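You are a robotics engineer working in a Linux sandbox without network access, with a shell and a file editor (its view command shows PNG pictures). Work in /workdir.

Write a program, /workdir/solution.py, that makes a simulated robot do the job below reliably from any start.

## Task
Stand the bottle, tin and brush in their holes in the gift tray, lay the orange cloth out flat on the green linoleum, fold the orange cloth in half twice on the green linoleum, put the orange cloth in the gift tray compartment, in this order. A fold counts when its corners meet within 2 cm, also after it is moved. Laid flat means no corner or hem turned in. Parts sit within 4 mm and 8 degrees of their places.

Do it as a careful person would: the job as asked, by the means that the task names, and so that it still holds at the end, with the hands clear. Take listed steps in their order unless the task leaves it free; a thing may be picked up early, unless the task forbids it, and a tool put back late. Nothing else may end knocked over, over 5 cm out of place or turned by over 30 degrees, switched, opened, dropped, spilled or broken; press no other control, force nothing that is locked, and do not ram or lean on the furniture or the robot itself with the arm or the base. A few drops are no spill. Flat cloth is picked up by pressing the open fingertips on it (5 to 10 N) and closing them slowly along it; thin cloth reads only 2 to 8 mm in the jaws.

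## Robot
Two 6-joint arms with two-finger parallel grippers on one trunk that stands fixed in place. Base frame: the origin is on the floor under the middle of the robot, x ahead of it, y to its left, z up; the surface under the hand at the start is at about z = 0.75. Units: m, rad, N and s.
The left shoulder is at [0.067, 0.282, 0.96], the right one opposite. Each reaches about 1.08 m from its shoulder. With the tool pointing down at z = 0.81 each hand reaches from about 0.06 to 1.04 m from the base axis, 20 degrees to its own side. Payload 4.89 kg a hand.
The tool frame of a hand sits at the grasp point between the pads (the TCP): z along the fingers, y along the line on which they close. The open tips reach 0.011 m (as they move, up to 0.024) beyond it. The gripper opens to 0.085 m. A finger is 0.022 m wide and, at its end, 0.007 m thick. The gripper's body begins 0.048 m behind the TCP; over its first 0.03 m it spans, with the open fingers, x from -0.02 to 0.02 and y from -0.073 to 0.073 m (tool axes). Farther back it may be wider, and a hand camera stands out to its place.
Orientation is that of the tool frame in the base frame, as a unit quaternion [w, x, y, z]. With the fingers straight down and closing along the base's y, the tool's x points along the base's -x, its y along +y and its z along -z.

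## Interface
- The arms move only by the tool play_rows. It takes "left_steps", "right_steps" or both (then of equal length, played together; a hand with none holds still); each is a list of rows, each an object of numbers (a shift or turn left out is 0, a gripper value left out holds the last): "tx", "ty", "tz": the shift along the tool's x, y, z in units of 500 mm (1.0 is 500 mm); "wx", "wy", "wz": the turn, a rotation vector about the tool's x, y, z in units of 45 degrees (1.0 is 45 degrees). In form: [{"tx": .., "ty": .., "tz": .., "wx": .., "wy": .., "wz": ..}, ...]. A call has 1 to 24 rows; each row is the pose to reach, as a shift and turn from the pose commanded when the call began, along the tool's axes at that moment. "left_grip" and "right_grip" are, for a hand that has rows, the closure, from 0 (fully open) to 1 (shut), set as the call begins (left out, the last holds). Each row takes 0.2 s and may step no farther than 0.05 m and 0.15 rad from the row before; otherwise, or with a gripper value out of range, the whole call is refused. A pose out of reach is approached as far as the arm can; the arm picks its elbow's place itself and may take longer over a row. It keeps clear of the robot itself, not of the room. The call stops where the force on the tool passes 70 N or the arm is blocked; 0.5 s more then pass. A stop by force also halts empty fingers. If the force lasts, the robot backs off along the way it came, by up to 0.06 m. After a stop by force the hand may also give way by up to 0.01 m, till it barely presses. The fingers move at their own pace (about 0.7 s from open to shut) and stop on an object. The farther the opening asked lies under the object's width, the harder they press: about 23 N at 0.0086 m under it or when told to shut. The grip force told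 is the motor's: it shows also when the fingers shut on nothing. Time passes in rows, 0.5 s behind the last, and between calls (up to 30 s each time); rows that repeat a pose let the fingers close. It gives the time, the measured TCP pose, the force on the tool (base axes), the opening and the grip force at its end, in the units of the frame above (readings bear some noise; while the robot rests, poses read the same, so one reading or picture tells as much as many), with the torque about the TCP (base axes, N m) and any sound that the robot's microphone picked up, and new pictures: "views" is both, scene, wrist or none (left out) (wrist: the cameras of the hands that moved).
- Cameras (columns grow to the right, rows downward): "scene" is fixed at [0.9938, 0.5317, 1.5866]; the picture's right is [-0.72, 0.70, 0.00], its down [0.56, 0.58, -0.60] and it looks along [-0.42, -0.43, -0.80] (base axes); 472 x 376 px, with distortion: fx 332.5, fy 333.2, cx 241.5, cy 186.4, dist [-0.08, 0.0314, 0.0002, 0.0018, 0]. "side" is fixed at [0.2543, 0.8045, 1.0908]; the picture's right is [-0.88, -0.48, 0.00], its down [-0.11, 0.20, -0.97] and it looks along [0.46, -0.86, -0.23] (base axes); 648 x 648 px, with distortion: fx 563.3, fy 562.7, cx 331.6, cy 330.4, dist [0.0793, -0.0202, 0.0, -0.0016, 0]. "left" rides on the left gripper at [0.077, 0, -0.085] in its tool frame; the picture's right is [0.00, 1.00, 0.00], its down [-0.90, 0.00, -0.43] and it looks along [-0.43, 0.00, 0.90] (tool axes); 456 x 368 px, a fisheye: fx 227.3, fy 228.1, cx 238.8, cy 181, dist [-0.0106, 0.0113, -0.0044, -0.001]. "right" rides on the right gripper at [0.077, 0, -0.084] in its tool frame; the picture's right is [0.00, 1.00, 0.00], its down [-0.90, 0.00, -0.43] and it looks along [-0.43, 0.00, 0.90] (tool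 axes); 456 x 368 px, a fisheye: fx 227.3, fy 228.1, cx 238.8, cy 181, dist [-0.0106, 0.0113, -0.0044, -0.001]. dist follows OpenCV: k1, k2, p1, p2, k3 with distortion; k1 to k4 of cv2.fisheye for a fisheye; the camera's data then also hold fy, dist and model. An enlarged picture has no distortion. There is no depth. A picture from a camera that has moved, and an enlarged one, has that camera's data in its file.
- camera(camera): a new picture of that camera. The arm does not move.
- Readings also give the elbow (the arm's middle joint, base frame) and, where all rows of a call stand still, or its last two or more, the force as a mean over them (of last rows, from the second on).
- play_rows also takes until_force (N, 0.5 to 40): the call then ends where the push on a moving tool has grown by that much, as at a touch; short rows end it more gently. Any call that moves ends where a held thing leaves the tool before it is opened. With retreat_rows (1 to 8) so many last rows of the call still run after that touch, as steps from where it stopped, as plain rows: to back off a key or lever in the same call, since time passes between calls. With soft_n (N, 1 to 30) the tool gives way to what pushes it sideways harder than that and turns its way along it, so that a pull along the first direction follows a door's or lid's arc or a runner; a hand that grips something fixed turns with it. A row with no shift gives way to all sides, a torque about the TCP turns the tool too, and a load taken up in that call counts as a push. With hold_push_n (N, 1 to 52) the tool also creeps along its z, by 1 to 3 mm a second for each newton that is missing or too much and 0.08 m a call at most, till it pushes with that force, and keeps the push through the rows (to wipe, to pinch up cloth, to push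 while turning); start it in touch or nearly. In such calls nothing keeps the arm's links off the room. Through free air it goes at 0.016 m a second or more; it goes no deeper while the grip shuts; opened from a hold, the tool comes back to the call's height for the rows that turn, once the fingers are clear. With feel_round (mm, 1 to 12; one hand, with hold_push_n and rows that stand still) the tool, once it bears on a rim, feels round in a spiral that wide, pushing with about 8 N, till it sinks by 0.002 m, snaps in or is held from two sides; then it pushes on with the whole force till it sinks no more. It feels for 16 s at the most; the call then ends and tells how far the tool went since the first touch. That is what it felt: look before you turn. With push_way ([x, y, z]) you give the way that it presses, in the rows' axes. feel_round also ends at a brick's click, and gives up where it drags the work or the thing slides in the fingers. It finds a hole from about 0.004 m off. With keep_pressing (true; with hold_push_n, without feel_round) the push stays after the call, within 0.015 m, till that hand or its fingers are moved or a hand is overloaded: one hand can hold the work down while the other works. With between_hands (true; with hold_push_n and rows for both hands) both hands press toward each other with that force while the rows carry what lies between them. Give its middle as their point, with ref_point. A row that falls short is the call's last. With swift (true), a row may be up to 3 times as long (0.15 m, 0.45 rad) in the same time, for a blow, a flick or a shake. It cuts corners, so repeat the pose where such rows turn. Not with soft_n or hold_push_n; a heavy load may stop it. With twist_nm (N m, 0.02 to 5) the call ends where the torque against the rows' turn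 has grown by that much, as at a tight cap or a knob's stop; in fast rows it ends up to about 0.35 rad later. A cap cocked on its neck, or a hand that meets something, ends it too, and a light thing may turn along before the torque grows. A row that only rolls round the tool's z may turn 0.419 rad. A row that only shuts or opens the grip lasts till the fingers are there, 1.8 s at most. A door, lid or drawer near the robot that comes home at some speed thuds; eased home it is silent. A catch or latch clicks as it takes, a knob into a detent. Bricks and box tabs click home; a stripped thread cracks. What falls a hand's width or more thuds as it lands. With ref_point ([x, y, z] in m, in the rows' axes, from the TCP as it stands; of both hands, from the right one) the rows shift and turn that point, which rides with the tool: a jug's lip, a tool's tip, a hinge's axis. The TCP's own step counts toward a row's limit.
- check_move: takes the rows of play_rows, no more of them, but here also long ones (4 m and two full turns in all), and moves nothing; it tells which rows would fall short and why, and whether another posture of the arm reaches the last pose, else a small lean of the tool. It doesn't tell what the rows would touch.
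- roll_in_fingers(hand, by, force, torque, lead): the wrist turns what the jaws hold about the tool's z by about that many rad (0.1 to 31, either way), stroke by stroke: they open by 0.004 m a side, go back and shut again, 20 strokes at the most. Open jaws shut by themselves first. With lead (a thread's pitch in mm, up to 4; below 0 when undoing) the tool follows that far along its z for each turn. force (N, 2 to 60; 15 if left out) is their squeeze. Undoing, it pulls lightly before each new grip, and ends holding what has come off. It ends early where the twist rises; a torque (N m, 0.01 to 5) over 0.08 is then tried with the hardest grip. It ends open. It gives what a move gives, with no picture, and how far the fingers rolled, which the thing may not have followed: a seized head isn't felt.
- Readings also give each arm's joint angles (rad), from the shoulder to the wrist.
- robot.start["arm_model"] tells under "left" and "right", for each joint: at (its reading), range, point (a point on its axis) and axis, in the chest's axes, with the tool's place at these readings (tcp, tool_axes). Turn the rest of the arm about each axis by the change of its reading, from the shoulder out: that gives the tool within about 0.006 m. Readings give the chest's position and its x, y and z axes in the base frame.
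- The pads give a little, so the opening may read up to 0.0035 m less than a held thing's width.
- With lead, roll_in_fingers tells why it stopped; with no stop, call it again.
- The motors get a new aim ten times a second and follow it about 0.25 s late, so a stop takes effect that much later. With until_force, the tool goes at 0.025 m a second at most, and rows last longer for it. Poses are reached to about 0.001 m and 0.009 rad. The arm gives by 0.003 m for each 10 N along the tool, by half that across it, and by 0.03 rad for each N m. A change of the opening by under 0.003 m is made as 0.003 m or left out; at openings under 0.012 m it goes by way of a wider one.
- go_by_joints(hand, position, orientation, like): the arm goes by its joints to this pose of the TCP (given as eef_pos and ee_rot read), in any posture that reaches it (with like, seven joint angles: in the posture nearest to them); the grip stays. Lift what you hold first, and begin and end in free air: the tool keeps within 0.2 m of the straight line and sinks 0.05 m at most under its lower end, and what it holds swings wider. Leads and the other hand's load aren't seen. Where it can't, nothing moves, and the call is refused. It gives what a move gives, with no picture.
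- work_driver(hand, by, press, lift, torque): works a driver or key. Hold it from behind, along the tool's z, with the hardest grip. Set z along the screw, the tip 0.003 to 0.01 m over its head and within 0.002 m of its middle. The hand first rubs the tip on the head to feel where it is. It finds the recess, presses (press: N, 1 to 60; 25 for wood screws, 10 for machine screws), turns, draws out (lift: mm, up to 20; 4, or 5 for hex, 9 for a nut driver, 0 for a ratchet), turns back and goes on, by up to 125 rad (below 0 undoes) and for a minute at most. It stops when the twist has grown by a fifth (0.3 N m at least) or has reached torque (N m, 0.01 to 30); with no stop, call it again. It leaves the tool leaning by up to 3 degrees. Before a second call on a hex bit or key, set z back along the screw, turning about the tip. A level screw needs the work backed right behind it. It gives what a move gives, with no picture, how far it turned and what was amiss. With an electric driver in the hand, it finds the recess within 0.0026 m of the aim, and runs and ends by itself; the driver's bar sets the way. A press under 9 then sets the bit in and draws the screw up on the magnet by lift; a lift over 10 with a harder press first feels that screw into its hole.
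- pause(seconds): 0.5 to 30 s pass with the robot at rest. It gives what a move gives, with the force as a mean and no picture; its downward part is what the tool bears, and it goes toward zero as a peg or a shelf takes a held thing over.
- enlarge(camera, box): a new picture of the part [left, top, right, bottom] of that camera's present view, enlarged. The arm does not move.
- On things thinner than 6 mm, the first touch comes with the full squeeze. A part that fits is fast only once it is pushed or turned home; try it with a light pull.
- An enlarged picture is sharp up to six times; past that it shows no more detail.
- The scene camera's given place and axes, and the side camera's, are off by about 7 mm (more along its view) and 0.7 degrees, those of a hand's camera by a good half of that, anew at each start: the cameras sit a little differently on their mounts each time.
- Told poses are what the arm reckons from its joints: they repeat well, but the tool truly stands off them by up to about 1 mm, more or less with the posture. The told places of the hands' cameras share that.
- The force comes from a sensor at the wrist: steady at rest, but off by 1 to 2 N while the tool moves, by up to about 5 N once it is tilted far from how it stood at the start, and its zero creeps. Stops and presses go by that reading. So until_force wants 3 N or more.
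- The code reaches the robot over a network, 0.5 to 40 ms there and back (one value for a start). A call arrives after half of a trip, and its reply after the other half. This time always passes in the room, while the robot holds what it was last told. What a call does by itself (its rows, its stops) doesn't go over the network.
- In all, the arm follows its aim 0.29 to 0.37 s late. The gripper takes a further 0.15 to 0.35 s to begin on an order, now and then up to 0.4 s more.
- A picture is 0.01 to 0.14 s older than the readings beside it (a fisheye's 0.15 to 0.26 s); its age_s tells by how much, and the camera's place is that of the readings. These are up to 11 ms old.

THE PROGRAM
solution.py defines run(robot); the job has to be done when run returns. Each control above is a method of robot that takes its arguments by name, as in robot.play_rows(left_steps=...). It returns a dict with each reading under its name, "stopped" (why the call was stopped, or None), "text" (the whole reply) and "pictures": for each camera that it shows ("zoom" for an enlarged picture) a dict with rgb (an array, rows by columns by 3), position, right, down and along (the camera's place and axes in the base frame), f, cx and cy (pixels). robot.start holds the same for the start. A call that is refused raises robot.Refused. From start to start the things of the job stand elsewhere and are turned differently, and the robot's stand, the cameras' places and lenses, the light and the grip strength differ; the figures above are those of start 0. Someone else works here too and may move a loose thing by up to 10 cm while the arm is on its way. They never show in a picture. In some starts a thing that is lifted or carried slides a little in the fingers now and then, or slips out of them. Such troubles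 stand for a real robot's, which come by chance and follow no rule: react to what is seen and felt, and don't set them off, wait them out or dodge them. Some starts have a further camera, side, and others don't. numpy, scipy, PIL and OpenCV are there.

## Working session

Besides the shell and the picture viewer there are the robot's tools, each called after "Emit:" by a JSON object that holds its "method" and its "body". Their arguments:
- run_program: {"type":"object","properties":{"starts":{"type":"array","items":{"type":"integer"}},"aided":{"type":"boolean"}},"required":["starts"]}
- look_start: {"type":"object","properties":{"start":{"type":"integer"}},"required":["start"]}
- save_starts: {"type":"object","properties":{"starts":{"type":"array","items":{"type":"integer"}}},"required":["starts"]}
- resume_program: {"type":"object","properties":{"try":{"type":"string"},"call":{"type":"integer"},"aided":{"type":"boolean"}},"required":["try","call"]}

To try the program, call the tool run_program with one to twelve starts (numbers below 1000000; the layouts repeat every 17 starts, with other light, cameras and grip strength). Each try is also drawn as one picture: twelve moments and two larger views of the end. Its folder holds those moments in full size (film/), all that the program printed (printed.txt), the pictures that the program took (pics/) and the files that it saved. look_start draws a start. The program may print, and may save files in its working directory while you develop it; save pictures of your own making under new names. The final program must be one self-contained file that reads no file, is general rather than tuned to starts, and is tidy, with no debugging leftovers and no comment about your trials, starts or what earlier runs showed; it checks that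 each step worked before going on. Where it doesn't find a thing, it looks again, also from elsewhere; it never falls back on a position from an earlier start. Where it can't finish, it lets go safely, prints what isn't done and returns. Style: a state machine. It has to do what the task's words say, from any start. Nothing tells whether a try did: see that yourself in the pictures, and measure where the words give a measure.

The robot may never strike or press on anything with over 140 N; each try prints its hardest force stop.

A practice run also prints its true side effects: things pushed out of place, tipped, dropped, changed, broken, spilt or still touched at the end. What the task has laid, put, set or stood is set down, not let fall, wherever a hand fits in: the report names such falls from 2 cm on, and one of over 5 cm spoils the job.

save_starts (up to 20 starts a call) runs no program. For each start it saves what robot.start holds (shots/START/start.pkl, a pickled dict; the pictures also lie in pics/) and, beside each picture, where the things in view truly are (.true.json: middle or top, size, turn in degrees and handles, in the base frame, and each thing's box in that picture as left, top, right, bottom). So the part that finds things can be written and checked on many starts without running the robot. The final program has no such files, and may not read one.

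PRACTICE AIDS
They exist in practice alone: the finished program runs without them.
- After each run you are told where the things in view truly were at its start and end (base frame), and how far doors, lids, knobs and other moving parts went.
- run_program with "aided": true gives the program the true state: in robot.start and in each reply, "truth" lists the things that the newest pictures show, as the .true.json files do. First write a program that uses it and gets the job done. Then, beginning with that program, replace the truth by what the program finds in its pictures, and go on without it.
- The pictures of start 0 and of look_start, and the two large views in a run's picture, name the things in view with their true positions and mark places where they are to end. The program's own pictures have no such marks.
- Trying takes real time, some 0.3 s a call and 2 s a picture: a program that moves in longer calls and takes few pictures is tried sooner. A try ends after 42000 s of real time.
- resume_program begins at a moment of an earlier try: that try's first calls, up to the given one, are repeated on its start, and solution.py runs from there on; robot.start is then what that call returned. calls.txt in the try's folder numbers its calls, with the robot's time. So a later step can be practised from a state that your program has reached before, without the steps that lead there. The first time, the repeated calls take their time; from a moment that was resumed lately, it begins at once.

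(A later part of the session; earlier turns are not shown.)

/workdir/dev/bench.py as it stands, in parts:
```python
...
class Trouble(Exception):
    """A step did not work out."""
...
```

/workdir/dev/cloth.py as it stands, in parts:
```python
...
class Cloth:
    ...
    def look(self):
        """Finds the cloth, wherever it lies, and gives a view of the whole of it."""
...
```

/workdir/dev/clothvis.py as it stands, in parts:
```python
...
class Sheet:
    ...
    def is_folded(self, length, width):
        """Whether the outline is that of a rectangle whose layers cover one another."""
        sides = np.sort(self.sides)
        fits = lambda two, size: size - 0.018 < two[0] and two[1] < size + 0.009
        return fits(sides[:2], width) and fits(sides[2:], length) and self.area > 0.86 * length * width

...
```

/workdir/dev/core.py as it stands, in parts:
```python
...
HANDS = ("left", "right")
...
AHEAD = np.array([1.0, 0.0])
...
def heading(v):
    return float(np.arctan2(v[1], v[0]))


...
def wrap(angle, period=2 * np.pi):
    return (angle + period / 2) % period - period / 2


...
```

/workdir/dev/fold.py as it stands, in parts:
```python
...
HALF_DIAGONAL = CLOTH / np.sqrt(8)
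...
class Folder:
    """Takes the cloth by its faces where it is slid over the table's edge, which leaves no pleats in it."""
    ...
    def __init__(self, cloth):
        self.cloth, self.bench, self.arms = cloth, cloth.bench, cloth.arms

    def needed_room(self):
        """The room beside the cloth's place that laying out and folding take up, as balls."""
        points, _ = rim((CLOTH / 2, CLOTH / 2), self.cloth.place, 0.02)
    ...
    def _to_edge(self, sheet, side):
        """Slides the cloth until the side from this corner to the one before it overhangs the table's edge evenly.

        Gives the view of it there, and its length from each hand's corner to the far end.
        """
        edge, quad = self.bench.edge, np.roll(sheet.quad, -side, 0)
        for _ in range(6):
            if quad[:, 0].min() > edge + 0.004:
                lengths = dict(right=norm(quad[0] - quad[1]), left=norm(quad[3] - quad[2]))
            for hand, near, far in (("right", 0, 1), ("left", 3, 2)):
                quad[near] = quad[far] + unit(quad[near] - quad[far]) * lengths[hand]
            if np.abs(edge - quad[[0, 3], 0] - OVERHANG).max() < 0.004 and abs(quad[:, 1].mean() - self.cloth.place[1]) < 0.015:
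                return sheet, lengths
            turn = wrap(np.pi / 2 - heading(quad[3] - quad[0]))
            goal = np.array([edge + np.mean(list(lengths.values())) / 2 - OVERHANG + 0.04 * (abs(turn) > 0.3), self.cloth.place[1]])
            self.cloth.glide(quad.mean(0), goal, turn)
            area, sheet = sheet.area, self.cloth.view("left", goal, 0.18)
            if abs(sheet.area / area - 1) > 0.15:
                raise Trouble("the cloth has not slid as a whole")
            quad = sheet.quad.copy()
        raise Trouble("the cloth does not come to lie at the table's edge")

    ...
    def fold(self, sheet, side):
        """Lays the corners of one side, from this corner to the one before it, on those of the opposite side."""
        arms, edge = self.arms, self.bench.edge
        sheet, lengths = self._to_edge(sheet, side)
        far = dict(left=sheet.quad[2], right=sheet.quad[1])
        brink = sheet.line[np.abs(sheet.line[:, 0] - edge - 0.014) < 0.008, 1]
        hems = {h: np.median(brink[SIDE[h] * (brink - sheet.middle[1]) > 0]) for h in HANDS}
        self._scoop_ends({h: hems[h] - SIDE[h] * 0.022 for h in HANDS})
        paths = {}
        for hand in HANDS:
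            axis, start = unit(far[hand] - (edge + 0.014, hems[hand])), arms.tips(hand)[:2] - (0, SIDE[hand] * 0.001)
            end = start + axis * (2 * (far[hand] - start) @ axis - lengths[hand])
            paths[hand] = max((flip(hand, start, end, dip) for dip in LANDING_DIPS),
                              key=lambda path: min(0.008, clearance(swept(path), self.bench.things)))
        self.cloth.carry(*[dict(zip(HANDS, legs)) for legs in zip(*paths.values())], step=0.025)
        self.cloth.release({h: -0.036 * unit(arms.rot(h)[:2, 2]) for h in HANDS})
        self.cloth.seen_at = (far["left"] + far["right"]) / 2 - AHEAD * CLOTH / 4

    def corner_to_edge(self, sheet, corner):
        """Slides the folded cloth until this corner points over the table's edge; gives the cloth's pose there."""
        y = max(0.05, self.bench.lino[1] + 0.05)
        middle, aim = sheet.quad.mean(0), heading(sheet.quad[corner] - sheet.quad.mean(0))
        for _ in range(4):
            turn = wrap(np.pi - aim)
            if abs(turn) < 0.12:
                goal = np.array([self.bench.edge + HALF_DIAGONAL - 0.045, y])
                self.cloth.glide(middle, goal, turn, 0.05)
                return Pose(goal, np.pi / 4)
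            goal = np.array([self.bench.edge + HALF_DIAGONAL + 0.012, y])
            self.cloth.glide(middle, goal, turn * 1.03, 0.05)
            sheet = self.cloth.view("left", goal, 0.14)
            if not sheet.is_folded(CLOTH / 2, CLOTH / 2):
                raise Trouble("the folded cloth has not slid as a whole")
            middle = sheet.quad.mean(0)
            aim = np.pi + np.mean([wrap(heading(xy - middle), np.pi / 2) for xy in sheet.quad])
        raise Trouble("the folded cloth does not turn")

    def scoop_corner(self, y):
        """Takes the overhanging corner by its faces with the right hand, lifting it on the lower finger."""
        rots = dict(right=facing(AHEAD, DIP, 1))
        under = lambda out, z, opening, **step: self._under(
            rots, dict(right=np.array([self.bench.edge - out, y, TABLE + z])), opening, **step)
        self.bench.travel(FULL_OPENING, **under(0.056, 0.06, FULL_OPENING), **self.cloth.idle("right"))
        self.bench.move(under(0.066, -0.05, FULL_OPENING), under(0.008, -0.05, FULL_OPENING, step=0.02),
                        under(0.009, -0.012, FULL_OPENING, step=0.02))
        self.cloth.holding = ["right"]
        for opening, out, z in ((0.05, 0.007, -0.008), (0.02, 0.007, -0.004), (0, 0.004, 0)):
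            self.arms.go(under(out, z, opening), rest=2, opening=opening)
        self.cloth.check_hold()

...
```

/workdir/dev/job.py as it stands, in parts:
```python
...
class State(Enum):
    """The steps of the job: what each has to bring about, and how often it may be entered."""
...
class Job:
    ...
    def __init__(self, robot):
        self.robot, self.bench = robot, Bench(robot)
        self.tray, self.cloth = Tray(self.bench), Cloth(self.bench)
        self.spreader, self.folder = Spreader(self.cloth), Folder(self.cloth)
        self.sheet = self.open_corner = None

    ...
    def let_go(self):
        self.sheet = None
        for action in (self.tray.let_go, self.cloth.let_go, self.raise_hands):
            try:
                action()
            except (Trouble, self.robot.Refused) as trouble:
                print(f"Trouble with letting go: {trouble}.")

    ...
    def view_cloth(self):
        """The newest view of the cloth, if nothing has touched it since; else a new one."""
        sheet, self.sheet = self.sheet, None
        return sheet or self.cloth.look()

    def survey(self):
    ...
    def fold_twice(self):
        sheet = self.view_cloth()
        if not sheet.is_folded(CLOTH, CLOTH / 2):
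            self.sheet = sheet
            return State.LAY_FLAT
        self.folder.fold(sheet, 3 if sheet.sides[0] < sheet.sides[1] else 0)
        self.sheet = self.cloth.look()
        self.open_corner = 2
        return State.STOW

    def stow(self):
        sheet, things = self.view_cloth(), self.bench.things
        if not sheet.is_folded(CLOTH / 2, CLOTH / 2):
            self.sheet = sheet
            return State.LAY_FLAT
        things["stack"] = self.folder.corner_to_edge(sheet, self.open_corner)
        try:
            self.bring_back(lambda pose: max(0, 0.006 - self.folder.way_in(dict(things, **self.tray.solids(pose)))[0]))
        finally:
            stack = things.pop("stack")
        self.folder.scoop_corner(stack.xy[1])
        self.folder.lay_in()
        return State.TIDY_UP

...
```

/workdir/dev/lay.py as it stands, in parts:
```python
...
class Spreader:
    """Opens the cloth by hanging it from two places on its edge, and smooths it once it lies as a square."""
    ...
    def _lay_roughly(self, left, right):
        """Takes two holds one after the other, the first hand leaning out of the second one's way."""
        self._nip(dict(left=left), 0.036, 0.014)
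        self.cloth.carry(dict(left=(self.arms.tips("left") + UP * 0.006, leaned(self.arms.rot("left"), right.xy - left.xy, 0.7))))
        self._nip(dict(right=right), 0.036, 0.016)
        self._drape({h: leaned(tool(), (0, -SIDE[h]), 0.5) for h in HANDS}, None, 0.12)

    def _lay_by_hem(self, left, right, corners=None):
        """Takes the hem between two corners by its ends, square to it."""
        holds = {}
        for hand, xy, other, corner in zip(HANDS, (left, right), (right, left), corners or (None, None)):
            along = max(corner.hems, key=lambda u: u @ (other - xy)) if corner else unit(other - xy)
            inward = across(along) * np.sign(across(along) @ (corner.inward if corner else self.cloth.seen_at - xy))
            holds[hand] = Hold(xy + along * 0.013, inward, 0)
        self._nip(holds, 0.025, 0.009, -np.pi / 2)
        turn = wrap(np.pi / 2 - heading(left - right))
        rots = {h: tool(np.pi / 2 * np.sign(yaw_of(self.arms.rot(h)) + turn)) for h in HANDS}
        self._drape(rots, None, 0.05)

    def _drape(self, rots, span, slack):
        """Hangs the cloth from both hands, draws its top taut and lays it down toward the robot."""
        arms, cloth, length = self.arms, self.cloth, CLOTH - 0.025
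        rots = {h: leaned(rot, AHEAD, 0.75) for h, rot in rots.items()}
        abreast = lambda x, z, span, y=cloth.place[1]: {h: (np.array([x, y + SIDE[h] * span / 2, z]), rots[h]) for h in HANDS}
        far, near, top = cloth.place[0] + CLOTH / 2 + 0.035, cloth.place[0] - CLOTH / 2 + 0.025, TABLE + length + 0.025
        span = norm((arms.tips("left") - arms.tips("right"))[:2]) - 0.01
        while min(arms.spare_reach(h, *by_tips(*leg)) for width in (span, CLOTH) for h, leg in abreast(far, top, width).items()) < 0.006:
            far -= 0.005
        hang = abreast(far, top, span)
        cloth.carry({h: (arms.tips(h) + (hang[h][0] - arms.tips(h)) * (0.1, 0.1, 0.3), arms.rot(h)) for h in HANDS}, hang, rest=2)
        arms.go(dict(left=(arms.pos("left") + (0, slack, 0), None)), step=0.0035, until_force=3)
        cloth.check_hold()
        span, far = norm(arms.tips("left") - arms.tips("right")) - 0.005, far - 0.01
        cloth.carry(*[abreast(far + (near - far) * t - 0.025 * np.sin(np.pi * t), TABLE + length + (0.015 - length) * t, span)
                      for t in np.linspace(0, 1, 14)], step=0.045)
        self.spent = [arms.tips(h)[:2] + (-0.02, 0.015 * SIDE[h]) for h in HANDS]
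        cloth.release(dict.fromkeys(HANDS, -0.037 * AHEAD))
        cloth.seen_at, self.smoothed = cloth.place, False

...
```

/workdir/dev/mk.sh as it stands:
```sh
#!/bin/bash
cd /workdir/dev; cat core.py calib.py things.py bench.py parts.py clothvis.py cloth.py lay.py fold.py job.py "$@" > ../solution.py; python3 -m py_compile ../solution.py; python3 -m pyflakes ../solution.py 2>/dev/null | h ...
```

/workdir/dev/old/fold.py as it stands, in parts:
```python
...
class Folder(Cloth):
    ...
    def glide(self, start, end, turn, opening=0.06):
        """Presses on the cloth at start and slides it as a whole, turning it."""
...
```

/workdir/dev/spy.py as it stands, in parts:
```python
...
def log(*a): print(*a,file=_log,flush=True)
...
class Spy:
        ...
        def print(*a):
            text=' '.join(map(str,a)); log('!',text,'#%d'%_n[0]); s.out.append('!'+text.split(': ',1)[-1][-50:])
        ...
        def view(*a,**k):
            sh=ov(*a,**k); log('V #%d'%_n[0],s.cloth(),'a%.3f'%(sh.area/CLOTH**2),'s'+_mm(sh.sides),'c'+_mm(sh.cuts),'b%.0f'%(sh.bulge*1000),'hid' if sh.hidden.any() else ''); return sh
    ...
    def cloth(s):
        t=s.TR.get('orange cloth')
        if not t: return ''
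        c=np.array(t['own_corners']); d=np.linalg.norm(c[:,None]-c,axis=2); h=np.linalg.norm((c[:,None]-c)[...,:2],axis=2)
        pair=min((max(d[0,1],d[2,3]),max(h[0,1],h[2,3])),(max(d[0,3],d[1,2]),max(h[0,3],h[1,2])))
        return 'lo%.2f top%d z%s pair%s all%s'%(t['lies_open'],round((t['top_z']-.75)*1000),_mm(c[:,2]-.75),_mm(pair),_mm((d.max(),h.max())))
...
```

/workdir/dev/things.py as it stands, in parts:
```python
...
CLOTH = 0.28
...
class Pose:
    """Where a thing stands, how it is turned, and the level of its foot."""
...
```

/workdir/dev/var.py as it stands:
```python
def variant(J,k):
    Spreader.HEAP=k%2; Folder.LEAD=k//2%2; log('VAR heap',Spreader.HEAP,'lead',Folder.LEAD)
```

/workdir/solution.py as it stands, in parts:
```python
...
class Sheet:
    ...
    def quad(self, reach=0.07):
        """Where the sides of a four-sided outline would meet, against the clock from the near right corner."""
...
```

```bash
cd /workdir/dev; cat spy.py var.py lib.py fake.py t16.py v.py
```

```text
import pickle, traceback
np.set_printoptions(precision=3,suppress=True,linewidth=200)
_n=[0]; _log=open('log.txt','w')
def keep(tag,**d):
    _n[0]+=1; pickle.dump(d,open('d%03d_%s.pkl'%(_n[0],tag),'wb'))
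def log(*a): print(*a,file=_log,flush=True)
_N={'tray':'oak gift tray','bottle':'oil bottle','tin':'beeswax tin','brush':'wax brush','scrap':'scrap tray','chair':'doll chair'}
_mm=lambda v:'('+','.join('%d'%round(x*1000) for x in v)+')'
class Spy:
    def __init__(s,J):
        global fit_edges,locate,print
        s.J=J; s.B=B=J.bench; s.A=A=B.arms; s.TR={t['name']:t for t in J.robot.start.get('truth',[])}; s.tag='x'; s.calls=0; s.out=[]
        oc=A.call
        def call(name,**a):
            s.calls+=1; r=oc(name,**a)
            for t in r.get('truth') or []: s.TR[t['name']]=t
            if name=='play_rows':
                hs=[h for h in HANDS if h+'_steps' in a]
                log('    c%d %.1f'%(s.calls,r['time']),len(a[hs[0]+'_steps']),{k:(round(v,2) if isinstance(v,float) else v) for k,v in a.items() if 'steps' not in k},*['%s %s F%s w%.1f'%(h[0],A.tips(h).round(4),A.force(h).round(1),A.opening(h)*1000) for h in hs],r.get('stopped') or '',r['text'].split('\n')[0][:200] if 'feel_round' in a else '')
                if 'until_force' in a and a['until_force']==3: s.side()
            return r
        A.call=call
        for f in('wide','close'):
            def w(*a,_f=getattr(B.eyes,f),_k=f):
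                s.calls+=0; p=_f(*a); keep(s.tag+'_'+_k+a[0][0],pic=p,truth=list(s.TR.values()),args=a,lino=B.lino,state={h:(A.pos(h),A.rot(h),A.opening(h)) for h in HANDS}); return p
            setattr(B.eyes,f,w)
        fe,lo,pr=fit_edges,locate,print
        def err(n,p):
            t=s.TR.get(_N.get(n))
            return '%s %.0fdeg'%(_mm(p.xy-t['centre'][:2]),np.degrees(wrap(p.yaw-np.radians(t['yaw']),np.pi))) if t else p.xy
        def fit_edges(n,*a):
            p,q=fe(n,*a); log('   fit',n,'#%d %.2f'%(_n[0],q),err(n,p)); return p,q
        def locate(n,*a,**k):
            p,q=lo(n,*a,**k); log('   loc',n,'#%d %.2f'%(_n[0],q),err(n,p)); return p,q
        def print(*a):
            text=' '.join(map(str,a)); log('!',text,'#%d'%_n[0]); s.out.append('!'+text.split(': ',1)[-1][-50:])
        s.print=pr
        ov=J.cloth.view
        def view(*a,**k):
            sh=ov(*a,**k); log('V #%d'%_n[0],s.cloth(),'a%.3f'%(sh.area/CLOTH**2),'s'+_mm(sh.sides),'c'+_mm(sh.cuts),'b%.0f'%(sh.bulge*1000),'hid' if sh.hidden.any() else ''); return sh
        J.cloth.view=view
        s.trace(J,*[x.name.lower() for x in State][:-1]); s.trace(J.tray,'take','set_in','stands','slide')
        s.trace(J.spreader,'_draw_out','_lay_roughly','_lay_by_hem','_smooth'); s.trace(J.cloth,'glide','let_go')
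        s.trace(J.folder,'fold','_scoop_ends','scoop_corner','lay_in')
        on=J.cloth.nip
        def nip(holds,*a):
            on(holds,*a); t=s.TR.get('orange cloth')
            near=lambda xy:min((round(norm(np.array(c[:2])-xy)*1000),i) for i,c in enumerate(t['own_corners'])) if t else ''
            log('N',*['%s%s f%.1f %s w%.1f'%(h[0],_mm(x.xy),x.flaw,near(x.xy),A.opening(h)*1000) for h,x in holds.items()])
        J.cloth.nip=nip
    def cloth(s):
        t=s.TR.get('orange cloth')
        if not t: return ''
        c=np.array(t['own_corners']); d=np.linalg.norm(c[:,None]-c,axis=2); h=np.linalg.norm((c[:,None]-c)[...,:2],axis=2)
        pair=min((max(d[0,1],d[2,3]),max(h[0,1],h[2,3])),(max(d[0,3],d[1,2]),max(h[0,3],h[1,2])))
        return 'lo%.2f top%d z%s pair%s all%s'%(t['lies_open'],round((t['top_z']-.75)*1000),_mm(c[:,2]-.75),_mm(pair),_mm((d.max(),h.max())))
    def side(s):
        if 'side' in s.J.robot.start['pictures']:
            r=s.A.call('camera',camera='side'); keep(s.tag+'_side',pic=r['pictures']['side'],truth=r.get('truth'))
    def trace(s,obj,*names):
        for n in names:
            def w(*a,_f=getattr(obj,n),_k=n,**k):
                log('>',_k,*[x if isinstance(x,str) else _mm(x) for x in a if isinstance(x,str) or isinstance(x,np.ndarray) and x.ndim==1],'#%d c%d t%.0f'%(_n[0],s.calls,s.A.last['time'])); s.tag=_k.strip('_').replace('_','')
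                r=_f(*a,**k)
                if _k in('_scoop_ends','scoop_corner'): s.side()
                if _k in('stands',): log('=',r,{q:s.TR.get(_N[a[0]],{}).get(q) for q in('foot_top_z','tilt')})
                return r
            setattr(obj,n,w)
def run(robot):
    J=Job(robot); S=Spy(J); k=int(abs(robot.start['left_eef_pos'][0])*1e4)
    variant(J,k)
    try: J.run()
    except Exception: log(traceback.format_exc()); S.out.append(traceback.format_exc()[-200:])
    log('END',S.A.last['time'],S.cloth()); S.print(' '.join(S.out)[-300:],S.cloth())
def variant(J,k):
    Spreader.HEAP=k%2; Folder.LEAD=k//2%2; log('VAR heap',Spreader.HEAP,'lead',Folder.LEAD)
import sys,glob,pickle,re,os
for _f in ('core','calib','things','bench','parts','clothvis','cloth','lay','fold','job'): exec(open('/workdir/dev/%s.py'%_f).read())
from mont import montage
np.set_printoptions(precision=3,suppress=True,linewidth=220)
def get(run,start,n):
    return pickle.load(open(glob.glob('/workdir/runs/%s_start%s/d%03d_*.pkl'%(run,start,n))[0],'rb'))
def every(run,tags='.*'):
    for d in sorted(glob.glob(f'/workdir/runs/{run}_start*'),key=lambda d:int(d.split('start')[-1])):
        for f in sorted(glob.glob(d+'/d*.pkl')):
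            b=os.path.basename(f)
            if re.fullmatch(tags,b[5:-4]): yield int(d.split('start')[-1]),int(b[1:4]),b[5:-4],pickle.load(open(f,'rb'))
def show(ims,cols,size,labels=None): cv2.imwrite('/workdir/dev/m.png',montage([np.ascontiguousarray(i[...,::-1]) if i.ndim==3 else i for i in ims],cols,size,labels))
"""a kinematic stand-in for the robot: catches slips of the pen before a real run. Pictures are the start's."""
import numpy as np
from scipy.spatial.transform import Rotation as Rot
class Fake:
    class Refused(Exception): pass
    def __init__(s,k):
        from col import load
        s.start,s.T=load(k); s.start['truth']=list(s.T.values()); s.s={a:b for a,b in s.start.items() if a not in('pictures','arm_model')}; s.widths=[]
    def R(s,h): w,x,y,z=s.s[h+'_ee_rot']; return Rot.from_quat([x,y,z,w]).as_matrix()
    def play_rows(s,**k):
        m=3 if k.get('swift') else 1
        for h in('left','right'):
            if h+'_steps' not in k: assert h+'_grip' not in k,'grip without rows'; continue
            rows=k[h+'_steps']; assert 1<=len(rows)<=24; R=s.R(h); p=np.array(s.s[h+'_eef_pos']); pt=np.zeros(3); pr=Rot.identity()
            for r in rows:
                t=np.array([r.get(a,0) for a in('tx','ty','tz')])*.5; w=Rot.from_rotvec(np.array([r.get(a,0) for a in('wx','wy','wz')])*np.pi/4)
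                assert np.linalg.norm(t-pt)<=.05*m and (pr.inv()*w).magnitude()<=.15*m; pt,pr=t,w
                if hasattr(s,'A') and s.A.spare_reach(h,p+R@t,R@w.as_matrix())<0: print('reach',h,p+R@t)
            s.s[h+'_eef_pos']=list(p+R@t); q=Rot.from_matrix(R@w.as_matrix()).as_quat(); s.s[h+'_ee_rot']=[q[3],*q[:3]]
            if h+'_grip' in k:
                w=0.0853*(1-k[h+'_grip']); s.s[h+'_width']=0.003 if w<0.001 else w+0.012*(len(rows)==1 and w<s.s[h+'_width']-0.02)
        s.s['time']+=len(rows)*.2+.5
        return dict(s.s,text='',stopped=None)
    def camera(s,camera): return dict(s.s,pictures={camera:dict(s.start['pictures'][camera])})
    def enlarge(s,camera,box): return dict(s.s,pictures={'zoom':dict(s.start['pictures'][camera])})
from lib import *
from fake import Fake
def sheet(run,s,n):
    d=get(run,s,n); a=d['args']; return Sheet(d['pic'],a[1],a[2],d['lino'])
r=Fake(7); J=Job(r); B=J.bench; r.A=B.arms; B.lino=np.array([0.74,0.12]); B.edge=0.531; C=J.cloth; S=J.spreader; F=J.folder
B.things['tray']=Pose((0.73,-0.19),np.radians(-27)); J.tray.filled=list(PARTS); J.tray._note(B.things['tray'])
def T(tag): print(tag,round(r.s['time'],1),[B.arms.tips(h).round(3) for h in HANDS],C.holding)
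sh=sheet('010',41,19); C.seen_at=sh.middle; S.improve(sh); T('glide')
for run,s,n in [('010',s,n) for s,n in ((34,19),(35,19),(36,17),(37,17),(38,19),(39,19),(40,19),(41,19),(42,19),(43,19),(44,17),(45,19))]:
    x=sheet(run,s,n); oc=np.array([t for t in get(run,s,n)['truth'] if t['name']=='orange cloth'][0]['own_corners'])[:,:2]
    print(s,[min((round(norm(c-h.xy)*1000),i) for i,c in enumerate(oc)) for h in S._rough_pair(x)],len(x.hems()),end='; ')
l,rr=S._rough_pair(sh); o=C.place-sh.middle
S._lay_roughly(l._replace(xy=l.xy+o),rr._replace(xy=rr.xy+o)); T('rough')
S._draw_out(l._replace(xy=l.xy+o)); T('draw')
sh=sheet('010',41,28); C.seen_at=sh.middle; S.improve(sh); T('smooth'); S.improve(sh); T('hem')
S._lay_by_hem(*[c.xy for c in sh.hems()[0]],sh.hems()[0]); T('hem2')
import glob
print([os.path.basename(f) for f in sorted(glob.glob('../runs/024_start41/d*closel.pkl'))])
L=[sheet('024',41,int(os.path.basename(f)[1:4])) for f in sorted(glob.glob('../runs/024_start41/d*closel.pkl'))]
for x in L: print(x.quad.round(3).tolist(),x.sides,x.area/CLOTH**2,x.is_flat(),x.is_folded(CLOTH,CLOTH/2),x.is_folded(CLOTH/2,CLOTH/2))
F._to_edge=lambda s,k:(s,dict(left=.275,right=.275))
F.fold(L[1],0); T('fold')
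C.view=lambda *a:L[-1]
try: F.corner_to_edge(L[-1],2)
except Trouble as e: print(e)
F.scoop_corner(0.17); T('scoop'); F.lay_in(); T('in')
C.holding=['left','right']; r.s['left_width']=r.s['right_width']=0.003; B.arms.last=dict(r.s); J.let_go(); T('letgo')
B.things['tin']=Pose((0.6,-0.38)); J.tray.filled=['bottle']; B.things['brush']=Pose((0.62,-0.45)); J.tray._measure=lambda *a:None
locate=lambda n,p,xy,*a:(Pose(xy),1)
for n in ('tin','brush'):
    t0=time.time(); J.tray.take(n); J.tray.sight=lambda p:True; B.eyes.close=lambda *a:None
    og=B.move
    def mv(*st,**k): print([s['right'][0].round(3).tolist() for s in st]); og(*st,**k)
    B.move=mv
    J.tray.set_in(); B.move=og; J.tray.filled.append(n); T(n+' %.1f'%(time.time()-t0))
B.things['tin']=Pose((0.6,-0.38)); J.tray.filled=['bottle']; J.tray.take('tin'); B.spot=lambda *a:False; t0=time.time(); J.tray.let_go(); T('put %.1f'%(time.time()-t0))
J.tray.find=lambda:None; J.tray.slide(np.array([0.05,0.03])); T('slide')
"""v.py RUN tags size cols [starts] [n0-n1]: montage of kept pictures, plan views with true corners"""
from lib import *
def draw(d):
    pic=d['pic']; t=[x for x in d.get('truth') or [] if x['name']=='orange cloth']
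    a=d.get('args')
    if a and len(a)>=3:
        P=Plan(pic,a[1],a[2],a[3] if len(a)>3 else TABLE,0.0007 if np.max(a[2])<0.15 else 0.001); im=P.rgb.copy(); px=P.pixel
    else:
        im=pic['rgb'].copy(); px=lambda p:project(pic,p)
        if t and not a:
            u=px(np.array(t[0]['centre'])); r=int(0.17*pic['f']/norm(pic['position']-t[0]['centre'])); o=np.maximum(u.astype(int)-r,0)
            sub=im[o[1]:o[1]+2*r,o[0]:o[0]+2*r]
            if sub.size: im=sub.copy(); px=lambda p:project(pic,p)-o
    if t:
        for i,k in enumerate(t[0]['own_corners']):
            u=tuple(px(np.array(k)).round().astype(int)); cv2.circle(im,u,2,(0,0,255),-1); cv2.putText(im,str(i),u,0,.45,(255,255,255))
    return im
if __name__=='__main__':
    st=[int(x) for x in sys.argv[5].split(',')] if len(sys.argv)>5 and sys.argv[5]!='all' else None
    lo,hi=map(int,sys.argv[6].split('-')) if len(sys.argv)>6 else (0,999)
    F=[(s,n,t,d) for s,n,t,d in every(sys.argv[1],sys.argv[2]) if (not st or s in st) and lo<=n<=hi]
    print(len(F)); show([draw(f[3]) for f in F],int(sys.argv[4]),int(sys.argv[3]),['%d:%d %s'%(f[0],f[1],f[2].split('_')[0][:6]+f[2][-1]) for f in F])
```

```bash
cd /workdir/dev; python3 - <<'E'
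import re
def sub(f,a,b):
    s=open(f).read(); assert s.count(a)==1,(f,a,s.count(a)); open(f,'w').write(s.replace(a,b))
sub('fold.py','''        edge, quad = self.bench.edge, np.roll(sheet.quad, -side, 0)
''','''        edge, quad = self.bench.edge, np.roll(sheet.quad, -side, 0)
        lengths = dict.fromkeys(HANDS, CLOTH - 0.005)
''')
sub('fold.py','''        self.cloth, self.bench, self.arms = cloth, cloth.bench, cloth.arms

    def needed''','''        self.cloth, self.bench, self.arms = cloth, cloth.bench, cloth.arms
        self.open_way = None

    def needed''')
sub('fold.py','''- AHEAD * CLOTH / 4
''','''- AHEAD * CLOTH / 4
        self.open_way = np.pi / 4
''')
s=open('fold.py').read()
a=s.index('    def corner_to_edge'); b=s.index('    def scoop_corner')
s=s[:a]+'''    def corner_to_edge(self, sheet):
        """Slides the folded cloth until its four loose corners point over the table's edge; gives its pose there."""
        y = max(0.05, self.bench.lino[1] + 0.05)
        for _ in range(4):
            middle = sheet.quad.mean(0)
            aim = self.open_way + np.mean([wrap(heading(xy - middle) - self.open_way, np.pi / 2) for xy in sheet.quad])
            turn, self.open_way = wrap(np.pi - aim), np.pi
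            if abs(turn) < 0.12:
                goal = np.array([self.bench.edge + HALF_DIAGONAL - 0.045, y])
                self.cloth.glide(middle, goal, turn, 0.05)
                return Pose(goal, np.pi / 4)
            goal = np.array([self.bench.edge + HALF_DIAGONAL + 0.012, y])
            self.cloth.glide(middle, goal, turn * 1.03, 0.05)
            sheet = self.cloth.view("left", goal, 0.14)
            if not sheet.is_folded(CLOTH / 2, CLOTH / 2):
                raise Trouble("the folded cloth has not slid as a whole")
        raise Trouble("the folded cloth does not turn")

'''+s[b:]
open('fold.py','w').write(s)
sub('job.py','self.sheet = self.open_corner = None','self.sheet = None')
sub('job.py','''        self.open_corner = 2
''','')
sub('job.py','corner_to_edge(sheet, self.open_corner)','corner_to_edge(sheet)')
sub('job.py','''        """The newest view of the cloth, if nothing has touched it since; else a new one."""
        sheet, self.sheet = self.sheet, None
        return sheet or self.cloth.look()
''','''        """The newest view of the cloth, if nothing has touched it since; else a new one, with all of it on the table."""
        sheet, self.sheet = self.sheet or self.cloth.look(), None
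        if sheet.line[:, 0].min() < self.bench.edge + 0.002:
            self.cloth.glide(sheet.middle, sheet.middle + AHEAD * 0.06)
            sheet = self.cloth.look()
        return sheet
''')
sub('lay.py','def _drape(self, rots, span, slack)','def _drape(self, rots, slack)')
sub('lay.py','for h in HANDS}, None, 0.12)','for h in HANDS}, 0.12)')
sub('lay.py','self._drape(rots, None, 0.05)','self._drape(rots, 0.05)')
open('var.py','w').write('''def variant(J,k):
    Spreader.HEAP=k%2; Folder.LEAD=k//2%2; log('VAR heap',Spreader.HEAP,'lead',Folder.LEAD)
    n=Counter()
    def limit(name,most,then):
        f=getattr(J,name)
        def g():
            n[name]+=1
            if n[name]>most: print('LIMIT',name); return then
            return f()
        setattr(J,name,g)
    limit('stand_parts',9,State.MAKE_ROOM); limit('lay_flat',14,State.DONE)
''')
E
sed -i 's/^locate=lambda/import lib; lib.locate=lambda/; s/F.corner_to_edge(L\[-1\],2)/F.corner_to_edge(L[-1])/' t16.py
export PYTHONPATH=$PYTHONPATH:/workdir/dev:/workdir; python3 t16.py 2>&1 | tail -22; ./mk.sh spy.py var.py
```

```text
[[0.569, 0.017], [0.837, 0.006], [0.845, 0.279], [0.574, 0.291]] [0.27 0.27 0.27 0.27] 0.9466709183673467 True False False
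[[0.517, -0.003], [0.781, -0.006], [0.779, 0.266], [0.519, 0.269]] [0.26 0.27 0.26 0.27] 0.9103698979591834 False False False
[[0.651, -0.008], [0.785, -0.007], [0.783, 0.269], [0.647, 0.267]] [0.13 0.28 0.14 0.28] 0.48357142857142854 False True False
[[0.547, 0.069], [0.821, 0.054], [0.829, 0.189], [0.556, 0.205]] [0.27 0.13 0.27 0.14] 0.480204081632653 False True False
[[0.512, 0.061], [0.786, 0.064], [0.785, 0.199], [0.511, 0.197]] [0.27 0.14 0.27 0.14] 0.48042091836734685 False True False
[[0.653, 0.061], [0.792, 0.062], [0.792, 0.201], [0.654, 0.2]] [0.14 0.14 0.14 0.14] 0.2506760204081632 False False True
fold 136.3 [array([0.78, 0.28, 0.85]), array([ 0.78, -0.02,  0.85])] []
reach left [0.76 0.24 0.86]
reach left [0.76 0.22 0.86]
reach left [0.75 0.21 0.86]
the folded cloth does not turn
scoop 187.6 [array([0.54, 0.54, 1.04]), array([0.53, 0.17, 0.75])] ['right']
in 200.0 [array([0.54, 0.54, 1.04]), array([ 0.72, -0.07,  0.87])] []
letgo 206.1 [array([0.53, 0.47, 0.88]), array([ 0.71, -0.15,  0.88])] []
[[0.6, -0.38, 0.831], [0.639, -0.328, 0.831], [0.678, -0.276, 0.831], [0.678, -0.276, 0.831]]
[[0.678, -0.276, 0.831]]
tin 0.7 216.7 [array([0.53, 0.47, 0.88]), array([ 0.68, -0.28,  0.81])] []
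[[0.62, -0.45, 0.842], [0.681, -0.379, 0.842], [0.742, -0.309, 0.842], [0.742, -0.309, 0.842]]
[[0.742, -0.309, 0.842]]
brush 0.7 227.3 [array([0.53, 0.47, 0.88]), array([ 0.74, -0.31,  0.81])] []
put 0.6 235.5 [array([0.53, 0.47, 0.88]), array([ 0.59, -0.39,  0.8 ])] []
slide 243.7 [array([0.54, 0.54, 1.04]), array([ 0.89, -0.07,  0.85])] []
```

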